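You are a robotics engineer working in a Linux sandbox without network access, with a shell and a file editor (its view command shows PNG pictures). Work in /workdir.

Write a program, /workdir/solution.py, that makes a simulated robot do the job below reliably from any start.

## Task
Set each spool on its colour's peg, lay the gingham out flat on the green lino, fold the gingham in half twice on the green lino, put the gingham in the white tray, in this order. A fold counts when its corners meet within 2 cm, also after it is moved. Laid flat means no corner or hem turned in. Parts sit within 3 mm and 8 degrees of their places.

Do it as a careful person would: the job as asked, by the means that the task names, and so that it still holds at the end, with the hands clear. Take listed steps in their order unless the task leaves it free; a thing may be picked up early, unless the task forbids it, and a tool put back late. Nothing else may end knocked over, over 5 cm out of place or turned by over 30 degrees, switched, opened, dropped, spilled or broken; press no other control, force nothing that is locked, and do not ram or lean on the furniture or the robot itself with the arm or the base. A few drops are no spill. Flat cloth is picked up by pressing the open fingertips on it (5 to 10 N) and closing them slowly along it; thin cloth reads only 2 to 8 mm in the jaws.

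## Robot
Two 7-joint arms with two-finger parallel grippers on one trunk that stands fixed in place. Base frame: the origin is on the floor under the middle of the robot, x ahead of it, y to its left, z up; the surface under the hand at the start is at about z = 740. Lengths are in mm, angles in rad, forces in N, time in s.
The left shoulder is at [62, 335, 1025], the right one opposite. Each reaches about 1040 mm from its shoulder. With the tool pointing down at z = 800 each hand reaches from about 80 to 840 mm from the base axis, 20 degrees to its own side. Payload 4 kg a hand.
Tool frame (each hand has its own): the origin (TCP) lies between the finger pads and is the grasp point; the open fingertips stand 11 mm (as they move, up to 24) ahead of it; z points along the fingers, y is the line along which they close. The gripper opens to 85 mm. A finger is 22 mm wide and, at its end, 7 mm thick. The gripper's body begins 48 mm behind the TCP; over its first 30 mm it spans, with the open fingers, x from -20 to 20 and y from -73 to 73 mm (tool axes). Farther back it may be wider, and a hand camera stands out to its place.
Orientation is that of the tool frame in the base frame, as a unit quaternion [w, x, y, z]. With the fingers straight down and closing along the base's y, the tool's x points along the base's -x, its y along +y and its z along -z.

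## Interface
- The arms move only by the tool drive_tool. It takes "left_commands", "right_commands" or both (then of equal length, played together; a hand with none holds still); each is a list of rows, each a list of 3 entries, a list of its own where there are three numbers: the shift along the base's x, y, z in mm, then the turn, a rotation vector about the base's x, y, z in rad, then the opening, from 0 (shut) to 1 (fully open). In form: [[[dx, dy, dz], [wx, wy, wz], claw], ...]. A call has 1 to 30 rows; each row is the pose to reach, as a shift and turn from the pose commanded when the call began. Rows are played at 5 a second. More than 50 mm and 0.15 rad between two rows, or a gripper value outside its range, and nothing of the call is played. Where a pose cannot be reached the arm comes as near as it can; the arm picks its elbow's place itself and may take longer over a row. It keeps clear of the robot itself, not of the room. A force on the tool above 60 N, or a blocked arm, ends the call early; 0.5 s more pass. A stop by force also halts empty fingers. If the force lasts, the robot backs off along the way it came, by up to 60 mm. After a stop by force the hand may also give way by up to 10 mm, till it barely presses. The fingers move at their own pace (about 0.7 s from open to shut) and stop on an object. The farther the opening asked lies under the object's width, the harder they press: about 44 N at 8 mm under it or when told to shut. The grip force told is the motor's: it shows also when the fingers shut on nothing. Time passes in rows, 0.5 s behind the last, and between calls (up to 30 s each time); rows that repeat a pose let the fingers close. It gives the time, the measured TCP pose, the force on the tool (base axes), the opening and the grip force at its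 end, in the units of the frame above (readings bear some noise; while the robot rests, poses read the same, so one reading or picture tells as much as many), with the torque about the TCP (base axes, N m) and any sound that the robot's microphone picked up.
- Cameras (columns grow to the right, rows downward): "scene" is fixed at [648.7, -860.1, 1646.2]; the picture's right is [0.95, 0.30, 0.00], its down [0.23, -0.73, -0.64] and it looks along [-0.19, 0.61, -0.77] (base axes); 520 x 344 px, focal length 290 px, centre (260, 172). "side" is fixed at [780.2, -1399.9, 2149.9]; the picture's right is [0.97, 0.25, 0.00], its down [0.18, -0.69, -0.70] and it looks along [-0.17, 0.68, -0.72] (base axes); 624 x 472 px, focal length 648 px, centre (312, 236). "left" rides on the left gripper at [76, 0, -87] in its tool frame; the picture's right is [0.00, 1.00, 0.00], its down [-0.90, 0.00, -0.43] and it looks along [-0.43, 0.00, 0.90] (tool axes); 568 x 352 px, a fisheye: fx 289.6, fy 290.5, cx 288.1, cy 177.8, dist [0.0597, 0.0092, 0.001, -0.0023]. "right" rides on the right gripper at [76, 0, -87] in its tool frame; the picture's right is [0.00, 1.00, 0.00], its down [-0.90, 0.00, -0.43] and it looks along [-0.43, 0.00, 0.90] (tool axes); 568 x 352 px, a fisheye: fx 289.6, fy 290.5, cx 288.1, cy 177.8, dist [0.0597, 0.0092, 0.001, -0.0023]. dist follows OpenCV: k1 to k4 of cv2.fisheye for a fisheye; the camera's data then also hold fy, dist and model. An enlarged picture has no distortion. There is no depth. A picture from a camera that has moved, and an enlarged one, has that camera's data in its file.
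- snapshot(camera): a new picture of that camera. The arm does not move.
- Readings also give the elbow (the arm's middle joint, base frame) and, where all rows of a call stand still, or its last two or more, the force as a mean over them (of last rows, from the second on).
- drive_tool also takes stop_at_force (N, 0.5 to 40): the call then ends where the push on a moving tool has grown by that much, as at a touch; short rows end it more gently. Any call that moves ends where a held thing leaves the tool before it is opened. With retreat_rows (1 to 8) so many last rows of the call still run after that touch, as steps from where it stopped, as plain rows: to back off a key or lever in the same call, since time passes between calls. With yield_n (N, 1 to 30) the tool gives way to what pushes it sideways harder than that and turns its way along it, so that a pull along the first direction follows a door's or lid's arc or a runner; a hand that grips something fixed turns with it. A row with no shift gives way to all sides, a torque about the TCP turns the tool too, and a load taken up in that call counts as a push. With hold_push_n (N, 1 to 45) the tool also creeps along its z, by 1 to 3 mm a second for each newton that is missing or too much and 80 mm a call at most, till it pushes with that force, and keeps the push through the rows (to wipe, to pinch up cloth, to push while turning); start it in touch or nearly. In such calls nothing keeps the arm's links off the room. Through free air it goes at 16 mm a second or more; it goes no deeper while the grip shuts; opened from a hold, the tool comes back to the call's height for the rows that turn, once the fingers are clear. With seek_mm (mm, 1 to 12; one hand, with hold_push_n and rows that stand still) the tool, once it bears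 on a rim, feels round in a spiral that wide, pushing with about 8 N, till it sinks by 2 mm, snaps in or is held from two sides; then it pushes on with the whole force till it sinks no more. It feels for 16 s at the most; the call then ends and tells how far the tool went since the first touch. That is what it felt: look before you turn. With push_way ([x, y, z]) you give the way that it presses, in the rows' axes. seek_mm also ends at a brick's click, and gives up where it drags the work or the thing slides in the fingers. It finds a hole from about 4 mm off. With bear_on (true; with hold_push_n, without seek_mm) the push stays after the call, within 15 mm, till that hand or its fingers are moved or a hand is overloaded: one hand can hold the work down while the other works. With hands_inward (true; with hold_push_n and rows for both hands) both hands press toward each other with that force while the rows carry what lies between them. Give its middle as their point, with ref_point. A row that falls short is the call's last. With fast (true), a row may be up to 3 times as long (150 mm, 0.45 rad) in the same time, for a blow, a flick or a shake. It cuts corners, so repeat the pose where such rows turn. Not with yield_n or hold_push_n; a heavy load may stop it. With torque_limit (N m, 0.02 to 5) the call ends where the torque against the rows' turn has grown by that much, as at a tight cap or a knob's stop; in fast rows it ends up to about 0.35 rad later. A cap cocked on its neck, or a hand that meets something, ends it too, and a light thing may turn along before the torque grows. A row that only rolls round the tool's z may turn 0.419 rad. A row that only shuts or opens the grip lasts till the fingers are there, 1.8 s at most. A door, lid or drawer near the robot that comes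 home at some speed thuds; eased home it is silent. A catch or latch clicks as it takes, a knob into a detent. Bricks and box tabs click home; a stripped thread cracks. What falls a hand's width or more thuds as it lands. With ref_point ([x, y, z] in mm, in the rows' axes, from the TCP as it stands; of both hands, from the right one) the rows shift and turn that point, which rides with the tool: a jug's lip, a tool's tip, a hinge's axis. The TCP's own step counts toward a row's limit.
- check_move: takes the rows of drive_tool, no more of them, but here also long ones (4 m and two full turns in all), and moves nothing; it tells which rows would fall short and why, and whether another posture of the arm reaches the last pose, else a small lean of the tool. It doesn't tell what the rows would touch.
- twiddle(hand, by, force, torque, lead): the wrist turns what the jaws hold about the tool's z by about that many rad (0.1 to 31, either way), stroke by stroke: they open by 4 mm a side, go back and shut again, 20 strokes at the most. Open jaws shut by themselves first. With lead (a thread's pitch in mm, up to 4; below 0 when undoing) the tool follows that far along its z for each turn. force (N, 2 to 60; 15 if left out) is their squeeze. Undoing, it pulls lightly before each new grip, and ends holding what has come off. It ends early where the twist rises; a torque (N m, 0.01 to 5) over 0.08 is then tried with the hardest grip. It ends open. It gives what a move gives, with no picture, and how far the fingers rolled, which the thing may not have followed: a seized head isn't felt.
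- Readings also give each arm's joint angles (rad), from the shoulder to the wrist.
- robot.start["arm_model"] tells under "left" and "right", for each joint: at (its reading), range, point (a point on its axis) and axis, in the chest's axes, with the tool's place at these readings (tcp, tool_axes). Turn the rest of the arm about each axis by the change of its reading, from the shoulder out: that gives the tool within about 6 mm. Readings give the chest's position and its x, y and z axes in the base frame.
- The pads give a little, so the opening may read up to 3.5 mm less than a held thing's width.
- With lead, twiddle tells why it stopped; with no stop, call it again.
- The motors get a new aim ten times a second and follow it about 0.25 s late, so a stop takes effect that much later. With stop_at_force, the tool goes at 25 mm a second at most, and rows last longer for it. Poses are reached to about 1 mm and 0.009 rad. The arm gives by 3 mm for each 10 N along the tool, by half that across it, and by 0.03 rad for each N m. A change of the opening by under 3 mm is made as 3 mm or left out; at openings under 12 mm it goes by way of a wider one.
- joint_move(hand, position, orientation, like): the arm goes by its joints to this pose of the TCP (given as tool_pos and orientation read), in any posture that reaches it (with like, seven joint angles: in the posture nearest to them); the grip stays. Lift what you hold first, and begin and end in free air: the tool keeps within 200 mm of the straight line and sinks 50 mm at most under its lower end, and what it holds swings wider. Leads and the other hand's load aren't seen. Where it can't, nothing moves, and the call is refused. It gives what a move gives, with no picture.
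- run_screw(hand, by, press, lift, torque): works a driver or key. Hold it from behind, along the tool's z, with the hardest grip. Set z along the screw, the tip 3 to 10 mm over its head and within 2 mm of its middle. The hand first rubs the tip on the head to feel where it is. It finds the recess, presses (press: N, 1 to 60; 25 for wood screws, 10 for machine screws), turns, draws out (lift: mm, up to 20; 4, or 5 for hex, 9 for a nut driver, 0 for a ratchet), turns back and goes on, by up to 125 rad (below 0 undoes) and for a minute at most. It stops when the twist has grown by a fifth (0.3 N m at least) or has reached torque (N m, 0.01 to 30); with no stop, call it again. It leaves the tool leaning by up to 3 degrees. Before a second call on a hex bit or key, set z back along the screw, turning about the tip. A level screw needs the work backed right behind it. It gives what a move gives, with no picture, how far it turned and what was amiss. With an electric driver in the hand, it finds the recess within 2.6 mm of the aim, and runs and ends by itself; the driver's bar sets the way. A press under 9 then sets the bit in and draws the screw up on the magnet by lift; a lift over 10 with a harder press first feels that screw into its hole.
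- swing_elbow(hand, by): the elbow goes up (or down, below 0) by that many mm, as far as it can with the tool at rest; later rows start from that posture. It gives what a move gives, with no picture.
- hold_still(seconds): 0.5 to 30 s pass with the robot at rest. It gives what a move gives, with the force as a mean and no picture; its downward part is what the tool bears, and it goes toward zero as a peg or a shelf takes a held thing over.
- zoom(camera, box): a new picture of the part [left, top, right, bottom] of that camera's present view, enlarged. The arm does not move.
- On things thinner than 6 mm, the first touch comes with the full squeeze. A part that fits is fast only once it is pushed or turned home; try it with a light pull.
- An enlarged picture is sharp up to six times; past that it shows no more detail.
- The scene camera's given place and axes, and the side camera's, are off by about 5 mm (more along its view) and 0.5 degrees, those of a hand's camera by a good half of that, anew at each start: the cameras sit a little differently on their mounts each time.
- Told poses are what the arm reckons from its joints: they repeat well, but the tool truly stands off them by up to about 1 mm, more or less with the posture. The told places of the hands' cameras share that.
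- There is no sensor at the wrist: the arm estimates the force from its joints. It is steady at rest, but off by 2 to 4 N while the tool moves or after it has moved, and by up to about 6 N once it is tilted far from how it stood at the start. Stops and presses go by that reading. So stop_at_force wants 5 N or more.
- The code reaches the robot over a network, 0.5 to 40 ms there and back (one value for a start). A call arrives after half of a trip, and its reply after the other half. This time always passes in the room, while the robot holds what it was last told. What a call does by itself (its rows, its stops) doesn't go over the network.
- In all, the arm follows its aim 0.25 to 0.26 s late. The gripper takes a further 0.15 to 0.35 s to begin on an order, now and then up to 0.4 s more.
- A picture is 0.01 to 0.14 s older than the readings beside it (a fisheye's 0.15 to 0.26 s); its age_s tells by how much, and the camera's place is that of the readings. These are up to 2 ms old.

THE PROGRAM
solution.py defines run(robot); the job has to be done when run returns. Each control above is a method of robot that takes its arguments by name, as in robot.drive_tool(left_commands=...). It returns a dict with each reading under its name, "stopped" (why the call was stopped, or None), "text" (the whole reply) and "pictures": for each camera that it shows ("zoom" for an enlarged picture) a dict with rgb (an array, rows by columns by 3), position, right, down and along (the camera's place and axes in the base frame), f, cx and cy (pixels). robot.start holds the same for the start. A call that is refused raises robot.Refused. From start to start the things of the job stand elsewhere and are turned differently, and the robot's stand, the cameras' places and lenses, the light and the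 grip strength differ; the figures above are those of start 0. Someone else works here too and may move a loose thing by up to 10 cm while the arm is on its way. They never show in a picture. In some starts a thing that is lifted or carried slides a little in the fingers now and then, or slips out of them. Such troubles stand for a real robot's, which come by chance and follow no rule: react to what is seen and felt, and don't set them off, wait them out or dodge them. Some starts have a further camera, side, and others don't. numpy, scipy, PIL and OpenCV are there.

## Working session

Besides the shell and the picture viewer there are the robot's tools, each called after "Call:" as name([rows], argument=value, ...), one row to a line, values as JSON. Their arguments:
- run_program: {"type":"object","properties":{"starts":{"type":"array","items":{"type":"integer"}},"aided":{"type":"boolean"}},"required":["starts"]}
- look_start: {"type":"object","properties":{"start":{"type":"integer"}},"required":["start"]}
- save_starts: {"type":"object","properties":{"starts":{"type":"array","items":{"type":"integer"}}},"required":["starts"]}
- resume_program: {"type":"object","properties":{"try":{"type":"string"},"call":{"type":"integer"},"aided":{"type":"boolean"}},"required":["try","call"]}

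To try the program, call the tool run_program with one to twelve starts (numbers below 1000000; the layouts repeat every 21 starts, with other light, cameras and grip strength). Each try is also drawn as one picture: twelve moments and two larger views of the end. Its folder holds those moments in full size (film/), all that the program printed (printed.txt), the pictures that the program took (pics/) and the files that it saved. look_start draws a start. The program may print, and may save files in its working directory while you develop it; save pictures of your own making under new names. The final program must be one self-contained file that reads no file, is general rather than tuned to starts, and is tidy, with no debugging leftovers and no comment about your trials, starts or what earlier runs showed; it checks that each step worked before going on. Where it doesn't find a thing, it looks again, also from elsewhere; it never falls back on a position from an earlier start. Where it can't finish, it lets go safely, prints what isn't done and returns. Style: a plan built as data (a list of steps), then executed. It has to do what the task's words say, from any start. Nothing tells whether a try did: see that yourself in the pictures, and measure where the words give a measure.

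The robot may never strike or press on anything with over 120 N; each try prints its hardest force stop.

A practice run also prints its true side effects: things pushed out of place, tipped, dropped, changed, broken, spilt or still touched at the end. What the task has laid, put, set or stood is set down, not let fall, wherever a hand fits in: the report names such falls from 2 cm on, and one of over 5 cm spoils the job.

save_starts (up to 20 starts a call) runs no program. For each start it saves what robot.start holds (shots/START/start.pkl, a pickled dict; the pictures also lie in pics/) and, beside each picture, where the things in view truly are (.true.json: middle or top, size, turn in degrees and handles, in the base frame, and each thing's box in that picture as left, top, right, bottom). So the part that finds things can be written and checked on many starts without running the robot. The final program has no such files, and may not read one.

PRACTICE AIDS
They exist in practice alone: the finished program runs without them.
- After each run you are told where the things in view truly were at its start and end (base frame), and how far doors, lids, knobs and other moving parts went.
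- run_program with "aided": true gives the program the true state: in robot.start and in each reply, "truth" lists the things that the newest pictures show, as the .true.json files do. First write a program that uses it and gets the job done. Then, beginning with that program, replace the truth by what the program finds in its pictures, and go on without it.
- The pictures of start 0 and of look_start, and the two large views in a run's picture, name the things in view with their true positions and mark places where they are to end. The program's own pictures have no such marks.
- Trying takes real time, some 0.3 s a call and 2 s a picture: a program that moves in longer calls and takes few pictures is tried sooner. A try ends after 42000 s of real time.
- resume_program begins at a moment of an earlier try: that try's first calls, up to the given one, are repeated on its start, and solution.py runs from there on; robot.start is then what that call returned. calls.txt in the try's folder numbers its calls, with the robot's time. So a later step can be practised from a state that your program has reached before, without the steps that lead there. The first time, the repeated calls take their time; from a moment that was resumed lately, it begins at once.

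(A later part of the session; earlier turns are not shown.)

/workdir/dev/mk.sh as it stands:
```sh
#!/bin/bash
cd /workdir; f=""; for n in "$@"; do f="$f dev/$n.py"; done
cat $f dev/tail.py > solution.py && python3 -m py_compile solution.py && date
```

```bash
cd /workdir; ls; ls dev | head -150; wc -l dev/{motion,see,seecloth,bench,spools,tray,cloth,fold,plan}.py; cat dev/all.sh; cat dev/e43.py
```

```text
__pycache__
dev
pics
runs
shots
solution.py
start0
summ.py
summ2.py
view
all.sh
base.py
bench.py
cal.py
cal2.py
cal3.py
cast.py
clog.py
cloth.py
cloth_v1.py
cloth_v2.py
cloth_v3.py
cs.py
ctx.sh
curl.py
dbg.py
e1.py
e10.py
e11.py
e12.py
e13.py
e14.py
e15.py
e16.py
e17.py
e18.py
e19.py
e2.py
e20.py
e21.py
e23.py
e24.py
e25.py
e26.py
e27.py
e28.py
e29.py
e3.py
e30.py
e31.py
e32.py
e33.py
e34.py
e35.py
e36.py
e37.py
e38.py
e39.py
e4.py
e40.py
e41.py
e42.py
e43.py
e44.py
e45.py
e46.py
e47.py
e48.py
e49.py
e5.py
e50.py
e51.py
e52.py
e53.py
e54.py
e55.py
e56.py
e57.py
e58.py
e59.py
e6.py
e60.py
e61.py
e62.py
e63.py
e64.py
e65.py
e66.py
e67.py
e68.py
e69.py
e7.py
e70.py
e71.py
e72.py
e73.py
e74.py
e75.py
e76.py
e77.py
e78.py
e79.py
e8.py
e80.py
e81.py
e82.py
e83.py
e84.py
e85.py
e9.py
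ears.py
ed.py
fine.py
fk.py
fold.py
fold_v1.py
fold_v2.py
fold_v3.py
fold_v4.py
fold_v5.py
fold_v6.py
fold_v7.py
fold_v8.py
full.py
h.py
held.py
k.py
lay.py
log.py
mk.sh
mont.py
motion.py
noS.py
pj.py
plan.py
pp.py
r.sh
res.sh
rough.py
see.py
seecloth.py
seecloth_v1.py
seq.py
show.sh
spools.py
sum.py
t1.py
t2.py
t3.py
t4.py
t5.py
t6.py
t7.py
tail.py
towsim.py
tray.py
varpics.py
w.py
x.py
y.py
  185 dev/motion.py
  307 dev/see.py
  122 dev/seecloth.py
  185 dev/bench.py
  267 dev/spools.py
   68 dev/tray.py
  362 dev/cloth.py
  291 dev/fold.py
   44 dev/plan.py
 1831 total
#!/bin/bash
/workdir/dev/mk.sh motion see seecloth bench spools tray cloth fold plan log clog x full "$@"
SKIP=(); LIM=1400
```

```bash
cd /workdir; cat dev/fold.py; cat dev/plan.py
```

```text
# ---------------------------------------------------------------- folding

FOLD_X, FOLD_DRAG, FOLD_WIDTH, FOLD_STROKE = 365.0, 330.0, 44.0, 20.0
CORNER_ALONG, CORNER_DEPTH = 14.0, 28.0
CORNER_FALL, HEM_SLACK, FOLD_LEAD = np.array([12.0, 34.0]), 10.0, 13.0
SIDEWAYS_POSTURE = [-1.2, 1.3, -1.2, 1.9, 0.25, 0.9, 1.7]
TRAILER, STEER = 135.0, 0.62
TOW_GRIPS = ((52, 3.6), (59, 3.6), (45, 3.0), (55, 0.9), (48, 0.9))


def fingertips(pose):
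    return pose.p + tip_ahead(0) * pose.axes[:, 2]


def by_fingertips(point, yaw, lean=(0.0, 0.0), hand=None):
    """The pose with the shut fingertips at this point; for a given hand, leaning as that one needs to reach it."""
    pose = Pose(point, yaw, lean, 0)
    pose = pose.shifted(point - fingertips(pose))
    pose = reachable(hand, pose) if hand else pose
    return pose.shifted(point - fingertips(pose))


def meeting_point(lines):
    """The point nearest to these lines, each a point and a way, and how far it is from them."""
    flats = [np.eye(3) - np.outer(way, way) for _, way in lines]
    point = np.linalg.solve(sum(flats), sum(flat @ start for flat, (start, _) in zip(flats, lines)))
    return point, max(norm(flat @ (point - start)) for flat, (start, _) in zip(flats, lines))


def tow_path(hitch, facing, goal, way):
    """The places and headings of a towed cloth's front that bring it to the goal, heading about that way."""
    path = []
    while (goal - hitch) @ way > 1 and len(path) < 60:
        axle = hitch - TRAILER * toward(facing)
        aim = goal + ((axle - goal) @ way + 110) * way
        steer = np.clip(3 * wrap(heading(aim - axle) - facing), -STEER, STEER)
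        step = min(15.0, (goal - hitch) @ way + 1)
        hitch, facing = hitch + step * toward(facing + steer), facing + step * np.sin(steer) / TRAILER
        path.append((hitch, facing, (goal - hitch) @ way))
    return path


class Folder:
    """Folds the cloth twice and tows it into the tray."""

    def __init__(self, cloth, tray):
        self.cloth, self.tray, self.bench, self.arms = cloth, tray, cloth.bench, cloth.arms
        self.fold_way = self.depth = self.breadth = None

    def plan_fold(self, way):
        """Notes where the new fold is to face and how large the cloth should be then."""
        sheet = self.cloth.sheet
        self.fold_way, self.depth, self.breadth = way, sheet.extent(way).mean() / 2, sheet.extent(across(way)).mean()

    def check_fold(self, outline):
        """Layers that do not lie on each other make the outline larger than half the cloth."""
        self.cloth.sheet = sheet = Sheet(outline)
        deeper, broader = sheet.extent(self.fold_way) - self.depth, sheet.extent(across(self.fold_way)) - self.breadth
        state(f"FOLD deeper {deeper} broader {broader} flaw {sheet.flaw:.1f} miss {miss()}")  # dev
        if abs(deeper).max() > 14 or abs(broader).max() > 18 or sheet.flaw > 15:
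            raise Trouble("the corners do not meet")

    def take_middle(self):
        """Pinches both ends of the stripe's edge that runs across the middle of the cloth."""
        cloth, bench = self.cloth, self.bench
        ends = dict(zip(HANDS, cloth.sheet.edge_middles(toward(np.pi / 2))[::2]))
        span = ends["left"] - ends["right"]
        way, inward = across(unit(span)), {hand: -side_of(hand) * unit(span) for hand in HANDS}
        wave = 1j * np.sign(stripes(cloth.view, ends["right"], way, unit(span), norm(span) - 4).imag)

        def pose(hand):
            return over_table(ends[hand] + FROM_HEM * inward[hand], heading(span) + np.pi * (hand == "right"), FOLD_WIDTH)

        bench.travel_both({hand: pose(hand).shifted(52 * UP).but(width=FULL_OPENING) for hand in HANDS})
        for hand in HANDS:
            view = Map([bench.picture(hand, FINGERTIPS)], TABLE + 2, ends[hand], 60, 0.5)
            seen = stripes(view, ends[hand], way, inward[hand], 4 + CHECK)
            print("  middle off", round(np.angle(seen / wave) / (2 * np.pi) * CHECK, 1), round(abs(seen), 3))  # dev
            ends[hand] = ends[hand] + np.angle(seen / wave) / (2 * np.pi) * CHECK * way
        cloth.pinch({hand: pose(hand) for hand in HANDS})

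    def fold_once(self):
        """Lifts the cloth by the middles of its side hems till both halves hang, and lays it down toward the robot."""
        cloth, arms = self.cloth, self.arms
        self.plan_fold(toward(np.pi))
        self.take_middle()
        left, right = (fingertips(arms.pose(hand))[:2] for hand in HANDS)
        gap, end = norm(left - right) + 1, np.array([FOLD_X, cloth.place[1]])

        def stage(xy, height, line=np.pi / 2):
            return {hand: by_fingertips(at(xy + side_of(hand) * gap / 2 * toward(line), TABLE + height),
                                        line + np.pi * (hand == "right"), hand=hand) for hand in HANDS}

        cloth.move_abreast([stage((left + right) / 2, height, heading(left - right)) for height in (98, self.depth + 13)] +
                           [stage(end + [FOLD_DRAG, 0], self.depth + 13)], step=30)
        arms.rest(1.0)
        state("hang")  # dev
        cloth.check_hold(HANDS)
        way_down = ((FOLD_DRAG, self.depth - 12), (0.65 * FOLD_DRAG, self.depth - 45), (60, 26), (35, 11), (FOLD_STROKE - 5, 8))
        cloth.move_abreast([stage(end + [back, 0], height) for back, height in way_down], step=25)
        arms.grip({hand: 34 for hand in HANDS})
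        cloth.press(HANDS, 3)
        cloth.bear({hand: [arms.pose(hand).shifted([-FOLD_STROKE, 0, 0])] for hand in HANDS}, 3)
        arms.move({hand: [arms.pose(hand).shifted([-8, 0, rise]) for rise in (20, 60)] for hand in HANDS}, step=15)
        self.check_fold(cloth.inspect(end + [self.depth / 2, 0])[0])

    def take_fold(self, hand, place, way, yaw, depth, tilts, push):
        """Pins the cloth that deep behind a fold which faces that way, and sweeps the fold against the pinning finger."""
        def pose(shut):
            width, tilt = (1 - shut) * (depth + 12), np.interp(shut ** 3, [0, 1], tilts)
            height = 4.5 - width / 2 * np.sin(tilt) + tip_ahead(width) - tip_ahead(0)
            middle = place + (6 - depth / 2 - 0.42 * shut * (depth + 12)) * way
            return by_fingertips(at(middle, TABLE + height), yaw, -tilt * way, hand).but(width=width)

        cloth, arms = self.cloth, self.arms
        self.bench.travel_both({hand: pose(0).shifted(12 * UP)})
        cloth.press([hand], push)
        sunk = (arms.pose(hand).p - pose(0).p) * UP
        cloth.bear({hand: [pose(shut).shifted(sunk) for shut in np.linspace(0, 1, 8)[1:]]}, push)
        cloth.bear({hand: [arms.pose(hand).but(width=0)]}, push)
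        cloth.rise([hand], 28)
        state(f"fold taken {depth} {miss()}")  # dev
        return arms.opening(hand)

    def lift_end(self):
        """Lifts the right end of the fold with the left hand till the two hems of that end hang free."""
        cloth, sheet = self.cloth, self.cloth.sheet
        self.bench.park("right")
        for _ in range(3):
            end, other_end = (sheet.corners[np.argmin(sheet.corners @ [1, side])] for side in (1, -1))
            along = unit(other_end - end)
            if self.take_fold("left", end + 13 * along, across(along), heading(along), 20, (0.17, 0.17), PINCH_PUSH) > 0.9:
                break
            self.arms.grip({"left": FULL_OPENING})
            sheet = Sheet(cloth.inspect(sheet.middle)[0])
        cloth.check_hold(["left"])
        inward = max(20, cloth.strip[0] + 110 - end[1])
        way_up = [(end + [0.3 * height, min(0.4 * height, inward + 25)], height) for height in (80, 160, 215)]
        self.bench.go("left", *[by_fingertips(at(xy, TABLE + height), np.pi / 2, (0, -height / 700), "left")
                                for xy, height in way_up + [(end + [75, inward], 222)]], step=20)

    def lino_view(self, picture, z, middle, allowed):
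        """The outline of the largest patch that hides the lino about there, where the places are allowed."""
        view = Map([picture], z, middle, 100)
        patch = view.seen & (view.warmth > 0.11) & (self.bench.table.at(self.cloth.wood, view.xy) < 0.5) & allowed(view.xy)
        outlines = view.outlines(view.grown(view.grown(patch, -1.5), 1.5))
        top(view, outlines[:1])  # dev
        if not outlines or area(outlines[0]) < 30 ** 2:
            raise Trouble("the gingham's corner is not in sight")
        return view, outlines[0]

    def sight_line(self, hand, guess):
        """The line of sight from a hand's camera to the corner that hangs about there, pointing to the tray."""
        picture = self.bench.picture(hand, WIDE)
        rim = picture.onto(at((guess[0], self.cloth.strip[0] + 6), TRAY_RIM), TABLE)[1]
        outline = self.lino_view(picture, TABLE, picture.onto(guess, TABLE) + [0, 30], lambda xy: xy[..., 1] > rim)[1]
        tip = outline[outline[:, 1] < outline[:, 1].min() + 3].mean(0)
        return picture.eye, unit(at(tip, TABLE) - picture.eye)

    def take_corner(self):
        """Shuts the right hand on the two corners that hang from the left one; tells how far apart the holds are."""
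        bench, arms = self.bench, self.arms
        held = fingertips(arms.pose("left"))
        corner = held + [-10, -60, -160]
        pose = by_fingertips(corner, np.pi + 1.45, 1.2 * toward(1.45)).but(width=FULL_OPENING)
        ahead = pose.axes[:, 2]
        wait = pose.shifted(-110 * ahead)
        bench.swing_to("right", wait.shifted(100 * UP), SIDEWAYS_POSTURE)
        print("  joints", arms.last["right_joint angles"])  # dev
        for _ in range(3):
            bench.go("right", wait)
            self.cloth.check_hold(["left"])
            seen, miss_by = meeting_point([self.sight_line(hand, corner) for hand in HANDS])
            state(f"K seen {seen} guess off {seen - corner} rays {miss_by:.1f} len {norm(held - seen):.0f}")  # dev
            if miss_by > 10 or norm(seen - corner) > 70:
                continue
            place = seen + CORNER_ALONG * unit(held - seen)
            grip = pose.shifted(place + CORNER_DEPTH * ahead - corner)
            bench.go("right", grip.shifted(-55 * ahead), grip, step=20)
            arms.grip({"right": 0})
            state("pinched K"); peek(bench, ["right"], FINGERTIPS)  # dev
            if self.cloth.holds(["right"]):
                return norm(held - place) - 4
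            arms.grip({"right": FULL_OPENING})
        raise Trouble("the hanging corners could not be taken")

    def lower_corner(self, start):
        """Where the corners that stay on the lino are seen, and the way of their hem from there."""
        view, outline = self.lino_view(self.bench.picture("right", WIDE), TABLE + 4, start + [-20, 230],
                                       lambda xy: xy[..., 1] > start[1] + 165)
        corner = max(find_corners(view, outline), key=lambda corner: corner.xy.sum(), default=None)
        inward = corner and corner.hem_toward(corner.xy - [100, 0]).along
        state(f"K+ seen {corner.xy} q {corner.quality:.2f} from start {corner.xy - start} inward {np.degrees(wrap(heading(inward) - np.pi)):.1f}")  # dev
        if not corner or norm(corner.xy - start - [-10, 235]) > 60 or inward[0] > -0.9:
            raise Trouble("the lower corners are out of place")
        return corner.xy, inward

    def turn_over(self, gap):
        """Carries the held end over the other one and lays its corners on those that it sees there."""
        cloth, arms = self.cloth, self.arms

        def stage(xy, height, turned, tilt, inward=toward(np.pi), landed=0.0):
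            turn = wrap(heading(inward) - np.pi)
            span = (gap - landed * HEM_SLACK) * inward - landed * FOLD_LEAD * across(inward)
            return {"left": by_fingertips(at(xy + span, TABLE + height), np.pi / 2 + turned * np.pi + turn,
                                          (0.45 - 0.1 * turned, 0), "left"),
                    "right": by_fingertips(at(xy, TABLE + height), 2 * np.pi + turn, (-0.25 * np.sin(turned * np.pi), tilt), "right")}

        now = {hand: arms.pose(hand) for hand in HANDS}
        start = np.array([FOLD_X + 15 + gap, min(fingertips(now["left"])[1], -120)])
        level, spans, stages = stage(start, 170, 0.1, 0.5), [norm(fingertips(now["right"]) - fingertips(now["left"])), gap], []
        for t in (0.25, 0.5, 0.75, 1):
            left, right = (now[hand].blend(level[hand], t) for hand in HANDS)
            span = fingertips(right) - fingertips(left)
            stages.append({"left": left, "right": right.shifted(np.interp(t, [0, 1], spans) * unit(span) - span)})
        cloth.move_abreast(stages + [stage(start - [0, 30], 145, 0.1, 0.5)], step=25)
        state("hem level")  # dev
        cloth.check_hold(HANDS)
        way_over = ((20, 135, 0.35, 0.2), (90, 135, 0.55, 0.0), (145, 95, 0.8, -0.2))
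        cloth.move_abreast([stage(start + [0, ahead], *rest) for ahead, *rest in way_over], step=20)
        cloth.check_hold(HANDS)
        corner, inward = self.lower_corner(start)
        self.fold_way = back = across(inward)
        end = corner + CORNER_FALL @ [inward, back] + HEM_SLACK * inward
        cloth.move_abreast([stage(end + short * back, height, 1, -0.2, inward, landed)
                            for short, height, landed in ((30, 48, 0.7), (8, 22, 1), (0, 13, 1))], step=15)
        state(f"laid {miss()} {fingertips(arms.pose('right'))}")  # dev
        self.brush_down("left", inward)
        arms.go("right", arms.pose("right").shifted(at(-HEM_SLACK * inward, 0)))
        self.brush_down("right", -back)
        return corner + self.breadth / 2 * inward + self.depth / 2 * back

    def brush_down(self, hand, way):
        """Opens the hand and tips over, that way, the edge that stood between its fingers."""
        self.arms.grip({hand: 24})
        self.arms.go(hand, *[self.arms.pose(hand).shifted(at(out * way, rise)) for out, rise in ((30, -1), (36, 20), (36, 60))], step=12)

    def fold_twice(self):
        """Takes the right end of the folded cloth by its two corners and lays it on the left end."""
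        self.plan_fold(toward(-np.pi / 2))
        self.lift_end()
        near = self.turn_over(self.take_corner())
        self.bench.go_home()
        self.check_fold(self.find_square(near))

    def find_square(self, near):
        """The outline of the folded cloth that lies about there, on the lino or in the tray."""
        tray = self.tray
        self.bench.park("left")
        view = Map([self.bench.look("right", near, 400, box=WIDE)], TABLE + 6, near, 230)
        in_tray, at_tray = (view.box(tray.middle, tray.way, half, half) for half in (TRAY_INSIDE, TRAY_HALF + 22))
        white = np.percentile(view.saturation[in_tray & view.seen], 25) if (in_tray & view.seen).any() else 0
        cloth = view.gingham((self.bench.table.at(self.cloth.wood, view.xy) > 0.5) & ~in_tray)
        cloth &= ~at_tray | (view.saturation > white + 0.11)
        outlines = view.outlines(view.grown(view.grown(view.grown(view.grown(cloth, -2), 10), -20), 12))
        top(view, outlines[:1])  # dev
        if not outlines or area(outlines[0]) < 100 ** 2:
            raise Trouble("the folded gingham is not where it was")
        return view.outlines(view.filled(hull(view.xy[cloth & view.grown(view.filled(outlines[0]), 5)])))[0]

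    def tow(self, depth, least):
        """Takes the second fold that deep and, if that much cloth is in the jaws, draws it over the rim into the tray."""
        hand, arms, tray = "right", self.arms, self.tray
        front, rear = self.cloth.sheet.edge_middles(self.fold_way)[::2]
        facing, lead = heading(front - rear), self.depth / 2 - depth + 10
        path = tow_path(front - (depth - 6) * toward(facing), facing, tray.middle + lead * tray.way, tray.way)
        if not path:
            raise Trouble("the gingham lies askew on the tray")
        roll = min(np.pi / 2 * np.arange(-5, 6, 2), key=lambda r: max(abs(f + r - mid_yaw(hand, p)) for p, f, _ in path))
        if self.take_fold(hand, front, toward(facing), facing + roll, depth, (0.06, 0.3), 12) > least:
            peek(self.bench, [hand])  # dev
            arms.go(hand, *[Pose(at(p, TABLE + min(np.interp(left, [0, 25, 70], [38, 52, 74]), 54 + 3 * i)), f + roll, width=0)
                            for i, (p, f, left) in enumerate(path)])
        end = arms.pose(hand)
        self.fold_way = toward(end.yaw - roll)
        self.brush_down(hand, self.fold_way)
        return end.p[:2] - lead * self.fold_way

    def put_away(self):
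        near = self.cloth.sheet.middle
        for grip in TOW_GRIPS + (None,):
            self.tray.find()
            outline = self.find_square(near)
            self.check_fold(outline)
            state(f"TRAY over {self.tray.overhang(outline):.0f}")  # dev
            if self.tray.overhang(outline) < 0:
                return
            near = grip and self.tow(*grip)
        raise Trouble("the gingham is not inside the tray")


# ---------------------------------------------------------------- the plan

Step = collections.namedtuple("Step", "name act let_go steps_back")
MOST_SETBACKS = 8


def make_plan(bench):
    spools, tray = Spools(bench), Tray(bench)
    cloth = Cloth(bench, spools, tray)
    folder = Folder(cloth, tray)
    return [
        Step("look the table over", bench.get_ready, bench.go_home, 0),
        Step("set each spool on its peg", spools.set_all, spools.recover, 0),
        Step("make room on the lino", cloth.make_room, cloth.let_go, 0),
        Step("lay the gingham out flat", cloth.lay_flat, cloth.let_go, 0),
        Step("fold the gingham in half", folder.fold_once, cloth.let_go, 1),
        Step("fold it in half again", folder.fold_twice, cloth.let_go, 2),
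        Step("put the gingham in the tray", folder.put_away, cloth.let_go, 3),
        Step("see that the spools are still on their pegs", spools.set_all, spools.recover, 0),
        Step("take the hands clear", bench.go_home, bench.go_home, 0),
    ]


def run(robot):
    plan, done, setbacks = make_plan(Bench(robot)), 0, 0
    plan = dev_plan(robot, plan)  # dev
    while done < len(plan):
        step = plan[done]
        try:
            print(stamp(), "==", step.name)  # dev
            step.act()
            done += 1
        except Exception as trouble:
            print(_tb.format_exc()[-500:]) if not isinstance(trouble, Trouble) else 0  # dev
            print(f"could not {step.name}: {trouble}")
            with contextlib.suppress(Trouble, robot.Refused):
                step.let_go()
            done, setbacks = done - step.steps_back, setbacks + 1
            if setbacks > MOST_SETBACKS:
                print("not done:", "; ".join(left.name for left in plan[done:]))
                return
    print("the job is done")
```

```bash
cd /workdir; cat dev/cloth.py; cat dev/full.py dev/x.py dev/clog.py
```

```text
# ---------------------------------------------------------------- the cloth

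PINCH_WIDTH, PINCH_PUSH = 40.0, 6.0
SIDE_WIDTH, SIDE_HOLD = 35.0, 30.5
LANDING = ((44, 0.4), (33, 0.4), (24, 0.4), (14, 0.24), (5, 0.0))
GOOD_CORNER = 0.15
MOST_LAYS = 40
FACING_YAWS = {"left": np.pi / 2, "right": 3 * np.pi / 2}


def yaw_along(hand, way):
    """The yaw at which the fingers close along this way, so that it points to the other hand at a yaw of pi."""
    return np.pi + wrap(heading(way) + side_of(hand) * np.pi / 2)


def over_table(xy, yaw, width=PINCH_WIDTH):
    return Pose(at(xy, TABLE + tip_ahead(width) + 7), yaw, width=width)


def hem_pose(hand, hem, abreast=False):
    """The pose just over the cloth in which the fingers close along the hem; abreast, with the camera over the cloth."""
    if abreast:
        return over_table(hem.xy + 12 * hem.inward + (SIDE_HOLD - FROM_SIDE) * hem.along,
                          easy_yaw(hand, hem.xy, heading(-hem.inward), 2 * np.pi), SIDE_WIDTH)
    return over_table(hem.xy + FROM_HEM * hem.inward, yaw_along(hand, hem.along))


def arms_apart(poses):
    """How far each hand is from the other arm, seen from above."""
    return min(np.linalg.norm(np.linspace(SHOULDER[hand], poses[hand].p, 40)[:, :2] - poses[other(hand)].p[:2], axis=1).min()
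               for hand in HANDS)


class Cloth:
    """Lays the gingham out flat."""

    def __init__(self, bench, spools, tray):
        self.bench, self.arms, self.spools, self.tray = bench, bench.arms, spools, tray
        self.place = self.strip = self.near_end = self.far_end = self.wood = self.levels = self.view = self.sheet = None
        self.last_way = 1

    def choose_place(self):
        """Looks the table over and finds the widest strip of free lino."""
        self.bench.survey()
        view, lino = self.bench.table, self.bench.lino
        cloth = view.gingham()
        bare = view.grown(view.grown(view.lino | view.grown(cloth, 12), 12), -12)
        ys, x = view.xy[:, 0, 1], 510.0
        blocked = ys[np.any(~bare & (abs(view.xy[..., 0] - x) < SIDE / 2), 1)]
        room = abs(ys[:, None] - blocked).min(1) - SIDE / 2
        y = ys[np.argmax(np.minimum(room, 50) - 0.1 * abs(ys))]
        self.place, self.strip = np.array([x, y]), (blocked[blocked < y].max(), blocked[blocked > y].min())
        ahead = ~bare & (abs(view.xy[..., 1] - y) < SIDE / 2 - 20) & (view.xy[..., 0] > x + SIDE / 2)
        self.near_end, self.far_end = view.xy[lino, 0].min(), np.min(view.xy[ahead, 0] - 30, initial=780)
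        if self.wood is None:
            self.wood = view.grown(view.grown(~view.lino & ~view.grown(cloth, 20), -3), 4)
        board = view.box(self.spools.board, self.spools.way, 170, 95)
        self.levels = {TABLE + 35: view.distance(view.grown(view.grown(self.wood & ~board, -6), 4)),
                       STAND_TOP + SPOOL_LENGTH + 2: view.distance(view.box(self.spools.stand, self.spools.way, 152, 32))}
        print(stamp(), "place", self.place, self.strip, self.near_end, self.far_end)  # dev

    def make_room(self):
        """Slides the tray a little way off if the cloth would hardly fit beside it."""
        self.choose_place()
        self.tray.find()
        lacking = SIDE + 85 - (self.strip[1] - self.strip[0])
        if lacking > 15 and not self.tray.slid:
            self.tray.slide(min(lacking, TRAY_PLAY))
            self.tray.find()
            self.wood = None
            self.choose_place()
        print(stamp(), "tray", self.tray.middle, np.degrees(heading(self.tray.way)), TRUTH.get("white tray"))  # dev

    def read(self, pictures, middle, half=330):
        self.view = view = Map(pictures, TABLE + 2, middle, half)
        outlines = view.outlines(view.gingham(self.bench.table.at(self.wood, view.xy) > 0.5))
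        if not outlines or area(outlines[0]) < (np.min(half) / 3.5) ** 2:
            raise Trouble("the gingham is not in sight")
        corners = find_corners(view, outlines[0])
        show(view, outlines[0], corners)  # dev
        return outlines[0], corners

    def inspect(self, middle):
        """The outline and corners of the cloth that lies about there, seen with both hands."""
        return self.read(self.bench.look_with_both([middle + [0, 115 * side_of(h)] for h in HANDS], 470), middle)

    def find(self):
        """The outline and corners of the cloth, wherever on the table it lies."""
        with contextlib.suppress(Trouble):
            outline, corners = self.inspect(self.place)
            if abs(outline - self.place).max() < 300:
                return outline, corners
        self.choose_place()
        return self.read(self.bench.overview, (540, -85), np.array([400, 640]))

    def can_pinch(self, hand, pose):
        return in_reach(hand, pose, 20) and abs(pose.yaw - mid_yaw(hand, pose.p)) < 2.6 \
            and clearance(self.bench.table, self.levels, pose) > 0

    def bear(self, paths, push):
        """Takes the hands through these poses while they press down."""
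        self.arms.move(paths, step=8, hold_push_n=push, push_way=[0, 0, -1])

    def press(self, hands, push):
        self.bear({hand: [self.arms.pose(hand).shifted(-4 * UP)] * 4 for hand in hands}, push)

    def gather(self, poses):
        """Presses the open fingertips on the cloth, shuts them and lifts a little."""
        self.bench.travel_both(poses)
        self.press(poses, PINCH_PUSH)
        self.bear({hand: [self.arms.pose(hand).but(width=0)] for hand in poses}, PINCH_PUSH)
        self.rise(poses, 28)
        state("pinched")  # dev
        return self.holds(poses)

    def put_back(self, poses):
        """Lowers what the fingers have gathered and draws it flat again by opening them."""
        self.arms.move({hand: [pose.but(width=0)] for hand, pose in poses.items()}, step=15)
        self.press(poses, PINCH_PUSH)
        self.bear({hand: [self.arms.pose(hand).but(width=pose.width + 2)] for hand, pose in poses.items()}, PINCH_PUSH)
        self.rise(poses, 20)

    def pinch(self, poses):
        if not self.gather(poses):
            self.put_back(poses)
            raise Trouble("the fingers missed the cloth")

    def rise(self, hands, by):
        self.arms.move({hand: [self.arms.pose(hand).shifted(by * UP)] for hand in hands}, step=28)

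    def holds(self, hands):
        return all(self.arms.opening(hand) > 0.9 for hand in hands)

    def check_hold(self, hands):
        if not self.holds(hands):
            raise Trouble("the cloth is not in the fingers")

    def take_hems(self, hems):
        """Looks at each hand's place on a hem from close by and pinches it."""
        abreast = len(hems) > 1
        self.bench.travel_both({hand: eye_pose(hand, hem.xy, 240, hem_pose(hand, hem, True).yaw if abreast else None)
                                for hand, hem in hems.items()})
        poses = {}
        for hand, hem in hems.items():
            found = [h for c in self.read([self.bench.picture(hand)], hem.xy, 130)[1] for h in c.hems
                     if norm(h.xy - hem.xy) < 25 and min(h.along @ hem.along, h.inward @ hem.inward) > 0.7]
            view = self.view
            if not found and view.at(view.warmth, hem.xy + FROM_HEM * hem.inward) < 0.11:
                raise Trouble("a corner is no longer where it was seen")
            poses[hand] = hem_pose(hand, min(found or [hem], key=lambda h: norm(h.xy - hem.xy)), abreast)
        self.pinch(poses)

    def release(self, hands):
        self.arms.grip({hand: PINCH_WIDTH for hand in hands})
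        self.rise(hands, 55)
        state("released")  # dev

    def let_go(self):
        """Lays down on the lino whatever the hands still hold, opens them and lifts them clear."""
        arms = self.arms
        holders = [hand for hand in HANDS if arms.asked[hand] == 0 and self.holds([hand])]
        for hand in HANDS:
            if hand not in holders[:1]:
                arms.grip({hand: 50})
                self.bench.lift_clear(hand)
        for hand in holders[:1]:
            with contextlib.suppress(Trouble):
                self.trail(hand)
            arms.grip({hand: 50})
        self.bench.go_home()

    def lane(self, hand):
        return self.place + [-200, -130 * side_of(hand)], self.place + [165, 25 + 180 * side_of(hand)]

    def trail(self, hand):
        """Lifts the held cloth till it hangs free and lays it out behind the hand."""
        self.bench.park(other(hand))
        first, last = self.lane(hand)
        now, yaw = self.arms.pose(hand), yaw_along(hand, first - last)
        lift = [now.but(p=at(now.p, TABLE + 200)), Pose(at((now.p[:2] + self.place) / 2, TABLE + 450), now.yaw, width=0),
                Pose(at(first, TABLE + 470), yaw, width=0)]
        self.bench.go(hand, *[reachable(hand, pose) for pose in lift], step=35)
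        self.arms.rest(1.0)
        lay = [Pose(at(first + t * (last - first), TABLE + z), yaw, width=0) for t, z in ((0.35, 300), (0.7, 130), (1, 60))]
        self.bench.go(hand, *[reachable(hand, pose) for pose in lay], step=28)
        state("trailed")  # dev
        self.check_hold([hand])

    def shake_out(self, outline):
        """Takes the heap by its top and draws it out, so that a corner trails behind."""
        view, middle = self.view, centroid(outline)
        inside = view.xy[view.grown(view.filled(outline), -15)][::23]
        options = ((hand, reachable(hand, over_table(xy, mid_yaw(hand, xy), 50)))
                   for xy in sorted(inside, key=lambda xy: norm(xy - middle))
                   for hand in sorted(HANDS, key=lambda h: norm(xy - SHOULDER[h][:2])))
        hand, pose = next((option for option in options if self.can_pinch(*option)), (None, None))
        if not hand:
            raise Trouble("the gingham is out of reach")
        self.bench.park(other(hand))
        self.bench.travel(hand, pose.shifted((20 if area(outline) < 0.35 * SIDE ** 2 else 6) * UP))
        self.arms.grip({hand: 0})
        state("heap")  # dev
        if self.arms.opening(hand) < 1:
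            self.arms.grip({hand: pose.width})
            self.pinch({hand: pose})
        return hand

    def abreast(self, middle, z, gap, yaws=None, turn=np.pi / 2):
        """Poses of the shut hands that far apart on a level line."""
        poses = {hand: Pose(at(middle + side_of(hand) * gap / 2 * toward(turn), TABLE + z),
                            yaws[hand] if yaws else np.pi, width=0) for hand in HANDS}
        return {hand: reachable(hand, within_reach(hand, pose)) for hand, pose in poses.items()}

    def move_abreast(self, stages, **options):
        self.bench.move({hand: [stage[hand] for stage in stages] for hand in HANDS}, **options)

    def gap(self):
        return norm(self.arms.pose("left").p - self.arms.pose("right").p)

    def hang(self, goal, height, yaws=None):
        """Lifts the cloth by both hands and brings them side by side over the goal."""
        now = {hand: self.arms.pose(hand) for hand in HANDS}
        line, middle = now["left"].p - now["right"].p, (now["left"].p + now["right"].p)[:2] / 2
        turn = wrap(np.pi / 2 - heading(line))
        self.move_abreast([self.abreast(middle + t * (goal - middle), z * height, norm(line[:2]) - 4,
                                        {h: now[h].yaw + t * ((yaws[h] if yaws else np.pi) - now[h].yaw) for h in HANDS},
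                                        heading(line) + t * turn)
                           for t, z in ((0, 0.33), (0.2, 0.66), (0.5, 0.95), (0.75, 1), (1, 1))], step=35)

    def draw_taut(self, middle, height, most, yaws=None):
        """Draws the hands apart till the cloth between them is taut; tells how far apart they are then."""
        for _ in range(4):
            goal = self.abreast(middle, height, max(self.gap(), most), yaws)
            free = self.arms.move({hand: [goal[hand]] for hand in HANDS}, stop_at_force=7)
            pull = (self.arms.force("right") - self.arms.force("left"))[1] / 2
            print("  stretch", round(self.gap()), round(pull, 1))  # dev
            if free or pull > 2.5:
                break
        state("taut")  # dev
        self.check_hold(HANDS)
        return self.gap() - (0 if free else 7)

    def spread(self):
        """Hangs the cloth between the hands and lays it down behind them; tells how far apart they are."""
        end = self.place[0] + SIDE / 2 - 18
        start = np.array([end - 467, self.place[1]])
        self.hang(start, 385)
        gap = self.draw_taut(start, 385, 440)
        aside = max(gap - SIDE, 0) / 2
        self.move_abreast([self.abreast(start + [x, y], z, gap) for x, y, z in
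                           ((0, 0, 368), (100, 0, 316), (422, aside, 64), (467, aside, 59))], step=25)
        state("laid")  # dev
        return gap

    def lay_by_sides(self, hems):
        """Hangs the cloth by two opposite hems, lays it down behind the hands and strokes the held pleat flat."""
        arms, way = self.arms, -np.sign(hems["left"].along[0])
        yaws = FACING_YAWS
        end = self.place + [way * (SIDE / 2 - 62), 0]
        start = np.array([np.clip(end[0] - way * 440, 215, self.far_end), end[1]])
        self.take_hems(hems)
        self.hang(start, 355, yaws)
        gap = self.draw_taut(start, 355, max(self.gap() + 6, SIDE - 28), yaws)

        def stage(xy, tips, tilt=0.0):
            poses = self.abreast(xy, tips + tip_ahead(0), gap, yaws)
            return {hand: pose.but(lean=[way * tilt, 0]).shifted(tip_ahead(0) * np.array([-way * np.sin(tilt), 0, np.cos(tilt) - 1]))
                    if tilt else pose for hand, pose in poses.items()}

        landing = [stage(end, tips, tilt) for tips, tilt in LANDING]
        self.move_abreast([stage(start, 314), stage(start + [way * 105, 0], 276), stage(end - [way * 40, 0], 50),
                           landing[0]], step=25)
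        self.move_abreast(landing[1:], step=10)
        state("lowered")  # dev
        self.press(HANDS, PINCH_PUSH)
        self.bear({hand: [arms.pose(hand).but(width=SIDE_WIDTH + 4)] for hand in HANDS}, PINCH_PUSH)
        self.bear({hand: [arms.pose(hand).shifted([way * 25, 0, 0])] for hand in HANDS}, 4)
        self.rise(HANDS, 55)
        self.last_way = way
        state("smoothed")  # dev

    def next_corner(self, holder, aim, adjacent):
        """Takes, with the free hand, the best corner of the cloth that trails behind the holder."""
        free, held = other(holder), self.arms.pose(holder)
        yaw = yaw_along(free, held.p[:2] - aim)
        options = []
        for corner in self.read([self.bench.look(free, aim, 430, yaw + np.pi / 2, WIDE)], aim, 300)[1]:
            distance = norm(corner.xy - held.p[:2])
            for hem in corner.hems:
                pose = hem_pose(free, hem)
                if self.can_pinch(free, pose) and arms_apart({free: pose, holder: held}) > 165:
                    merit = min(corner.quality, 0.45) + (235 < distance < 345) * (0.5 if adjacent else 0.2 * (corner.quality > 0.15))
                    options.append((merit + distance / 4000 + 0.02 * hem.along @ unit(held.p[:2] - hem.xy), corner, hem))
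        if not options:
            raise Trouble("no second corner is free")
        _, corner, hem = max(options, key=lambda option: option[0])
        print("  next", corner.xy, round(corner.quality, 2), round(norm(corner.xy - held.p[:2])))  # dev
        self.take_hems({free: hem})

    def open_out(self, holder, by_corner):
        """Opens the held cloth out, taking corner after corner with the free hand till two of them share a hem."""
        spread = False
        for _ in range(5):
            if not spread:
                self.trail(holder)
            aim = self.place + [-40, 0] if spread else np.mean(self.lane(holder), 0) + [-50, -45 * side_of(holder)]
            self.next_corner(holder, aim, spread)
            spread, by_corner = by_corner, True
            if spread and self.spread() < 350:
                break
            self.release([holder])
            holder = other(holder)
        self.release([hand for hand in HANDS if self.arms.asked[hand] == 0])

    def best_pair(self, outline, corners):
        """Places on two opposite hems, near the ends of the hem between them, that the hands can take together; or None."""
        pairs, open_share = [], area(outline) / SIDE ** 2
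        for left, right in itertools.permutations(corners, 2):
            line, front = left.xy - right.xy, (left.hem_toward(right.xy), right.hem_toward(left.xy))
            hems = {hand: corner.hems[corner.hems[0] is hem] for hand, corner, hem in zip(HANDS, (left, right), front)}
            shared = min(-front[0].along @ unit(line), front[1].along @ unit(line), front[0].inward @ front[1].inward) > 0.85
            square = min(-side_of(hand) * hem.inward @ unit(line) for hand, hem in hems.items()) > 0.7
            quality = min(left.quality, right.quality)
            if shared and square and 270 < norm(line) < SIDE + 25 and unit(line)[1] > 0.6 and (quality > 0.2 or open_share > 0.65) \
                    and all(self.can_pinch(hand, hem_pose(hand, hem, True)) for hand, hem in hems.items()):
                pairs.append((quality + min(norm(line), SIDE) / 200 + 0.3 * self.last_way * front[0].inward[0], hems))
        return max(pairs, key=lambda pair: pair[0])[1] if pairs else None

    def lay_flat(self):
        """Lays the cloth down by a hem again and again; where that gains nothing, opens it out anew from a corner."""
        self.last_way, widest, idle = 1, 0, 0
        for attempt in range(MOST_LAYS):
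            self.bench.untwist()
            outline, corners = self.find()
            self.sheet = Sheet(outline)
            print("  sheet", self.sheet.sides, round(self.sheet.flaw, 1), round(self.sheet.area / SIDE ** 2, 3))  # dev
            if self.sheet.is_flat():
                return
            idle = 0 if self.sheet.area > 1.015 * widest else idle + 1
            widest = max(widest, self.sheet.area)
            pair = self.best_pair(outline, corners) if idle < (2 if widest < 0.9 * SIDE ** 2 else 5) else None
            singles = [(hand, hem) for c in corners if c.quality > GOOD_CORNER for hem in c.hems
                       for hand in sorted(HANDS, key=lambda h: -side_of(h) * (c.xy - self.place)[1])
                       if self.can_pinch(hand, hem_pose(hand, hem))]
            try:
                if pair:
                    self.lay_by_sides(pair)
                    continue
                self.last_way, widest = 1, 0
                if singles:
                    hand, hem = singles[attempt % len(singles) if idle else 0]
                    self.bench.park(other(hand))
                    self.take_hems({hand: hem})
                    self.open_out(hand, True)
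                else:
                    self.open_out(self.shake_out(outline), False)
            except Trouble as trouble:
                print(f"gingham: {trouble}; looking again")
                self.let_go()
        raise Trouble("the gingham does not lie flat")

SKIP=(); LIM=1000
def dev_plan(robot,plan):
    B=CUR['B']=plan[0].act.__self__; B.robot=B.arms.robot=Spy(robot); LIMIT[0]=LIM
    if 1 in SKIP: plan[1]=plan[1]._replace(act=plan[1].act.__self__.find_stand)
    return [s for i,s in enumerate(plan) if i==1 or i not in SKIP]
def miss():
    if 'gingham' not in TRUTH: return ''
    T=TC(); D=np.linalg.norm(T[:,None]-T[None],axis=-1); return np.round(np.sort(D[np.triu_indices(4,1)])).astype(int).tolist()
def top(view,outlines=()):
    im=np.ascontiguousarray(view.rgb[:,:,::-1].clip(0,255).astype(np.uint8))
    for o in outlines: cv2.polylines(im,[np.round((o-view.origin)/view.grain).astype(np.int32)],True,(255,0,0),1)
    cv2.imwrite(f"t{TRUTH.get('call',0):03d}.jpg",im[::-1])
def peek(B,hands=HANDS,box=(204,130,372,298)):
    cv2.imwrite(f"p{TRUTH.get('call',0):03d}.jpg",np.hstack([cv2.resize(B.robot.zoom(camera=h,box=list(box))['pictures']['zoom']['rgb'][:,:,::-1],(330,330),interpolation=cv2.INTER_AREA) for h in hands]))
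def glance(B,xy,half=170):
    if not GL: return
    for cam in GL:
        s=CAMS[cam]; d=at(xy,TABLE+30)-s['position']; u=np.array([d@s['right'],d@s['down']])/(d@s['along'])*s['f']+[s['cx'],s['cy']]; r=half*s['f']/(d@s['along'])
        cv2.imwrite(f"p{TRUTH.get('call',0):03d}.jpg",cv2.resize(B.robot.zoom(camera=cam,box=[int(v) for v in (*(u-r),*(u+r))])['pictures']['zoom']['rgb'][:,:,::-1],(330,330),interpolation=cv2.INTER_AREA))
GL=()
CAMS={'side':dict(position=np.array([780.2,-1399.9,2149.9]),right=np.array([.97,.25,0]),down=np.array([.18,-.69,-.70]),along=np.array([-.17,.68,-.72]),f=648,cx=312,cy=236)}
DY={}
def uv(way):
    if 'gingham' not in TRUTH: return ''
    T=TC()[:,:2]; T=T-T.mean(0); return 'u',np.round(T@-way).astype(int).tolist(),'v',np.round(T@across(-way)*-1).astype(int).tolist()
STOPDROP=[0]
def stop_if_dropped():
    if STOPDROP[0] and 'gingham' in TRUTH and (STOPDROP[0]>1 or np.ptp(TC()[:,2])>28): raise SystemExit
import os
def TC(): return np.array(TRUTH['gingham']['own_corners'],float)
KNOWN={'8':([-.2,1.4,-3.8],[.8,3.2,.1],[510.,-47]),'18':([1.5,-2.5,0],[-.8,1.4,1.7],[510.,-93])}
RUN=int(os.getcwd().split('/')[-1][:3])
def start(robot):
    B=begin(robot,2000); l,r,p=KNOWN[os.getcwd().split('start')[-1].split('_')[0]]; B.offsets={'left':np.array(l),'right':np.array(r)}
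    C=Cloth(B); C.place=np.array(p); C.far_end=780; return B,C,B.arms
PICS=[]
def peek(B,hands=HANDS,box=(204,130,372,298)):
    for h in hands:
        PICS.append(cv2.resize(B.robot.zoom(camera=h,box=list(box))['pictures']['zoom']['rgb'][:,:,::-1],(330,330),interpolation=cv2.INTER_AREA))
def wide(B,xy,half=230,cam='side'):
    s=B.robot.start['pictures'].get(cam) or SIDECAM
    d=np.array(xy,float)-s['position']; u=np.array([d@s['right'],d@s['down']])/(d@s['along'])*s['f']+[s['cx'],s['cy']]; r=half*s['f']/(d@s['along'])
    PICS.append(cv2.resize(B.robot.zoom(camera=cam,box=[int(v) for v in (*(u-r),*(u+r))])['pictures']['zoom']['rgb'][:,:,::-1],(330,330),interpolation=cv2.INTER_AREA))
def top(view): PICS.append(cv2.resize(np.ascontiguousarray(view.rgb[::-1,:,::-1].clip(0,255).astype(np.uint8)),(330,330),interpolation=cv2.INTER_AREA))
def dump(cols=5):
    P=PICS+[np.zeros_like(PICS[0])]*(-len(PICS)%cols)
    cv2.imwrite('peek.jpg',np.vstack([np.hstack(P[i:i+cols]) for i in range(0,len(P),cols)]))
def miss():
    T=TC(); D=np.linalg.norm(T[:,None]-T[None],axis=-1); return np.round(np.sort(D[np.triu_indices(4,1)])).astype(int).tolist()

def gtruth():
    g=TRUTH.get('gingham')
    return (np.round(g['own_corners']).astype(int).tolist(),g['lies_open']) if g else None
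SHOWN=[0]; CUR={}
def show(view,outline,corners,tag=''):
    im=np.ascontiguousarray(view.rgb[:,:,::-1].clip(0,255).astype(np.uint8)); px=lambda p:tuple(np.round((np.array(p[:2])-view.origin)/view.grain).astype(int).tolist())
    cv2.polylines(im,[np.round((outline-view.origin)/view.grain).astype(np.int32)],True,(255,0,0),1)
    g=gtruth()
    for t in g[0] if g else []: cv2.circle(im,px(t),6,(255,0,255),2)
    im=np.ascontiguousarray(im[::-1])
    for c in corners:
        if c.quality>0.04:
            x,y=px(c.xy-24*unit(c.hems[0].along+c.hems[1].along)); cv2.putText(im,'%d'%(100*c.quality),(x-12,len(im)-y+6),0,0.75,(0,255,255),2)
    SHOWN[0]+=1; big=len(im)>280
    cv2.imwrite(f"{'v' if big else 'c'}{TRUTH.get('call',0):03d}.jpg",im)
    print(stamp(),'see' if big else ' close',[(np.round(c.xy).astype(int).tolist(),round(float(c.quality),2))+((round(min(norm(c.xy-t[:2]) for t in g[0])),) if g else ()) for c in corners[:4 if big else 1] if c.quality>0.04],g[1] if g and big else '')
def state(tag):
    r=CUR['B'].arms.last; i=lambda v:np.round(v).astype(int).tolist()
    print(stamp(),tag,*[f"{h[0]}{i(r[h+'_tool_pos'])} w{r[h+'_gripper_width']}" for h in HANDS if CUR['B'].arms.asked[h]<30],*(gtruth() or ()))
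FINE=[0]
def ENOUGH(): return FINE[0]>=0
def begin(robot,limit):
    LIMIT[0]=limit; B=CUR['B']=Bench(Spy(robot)); return B
```

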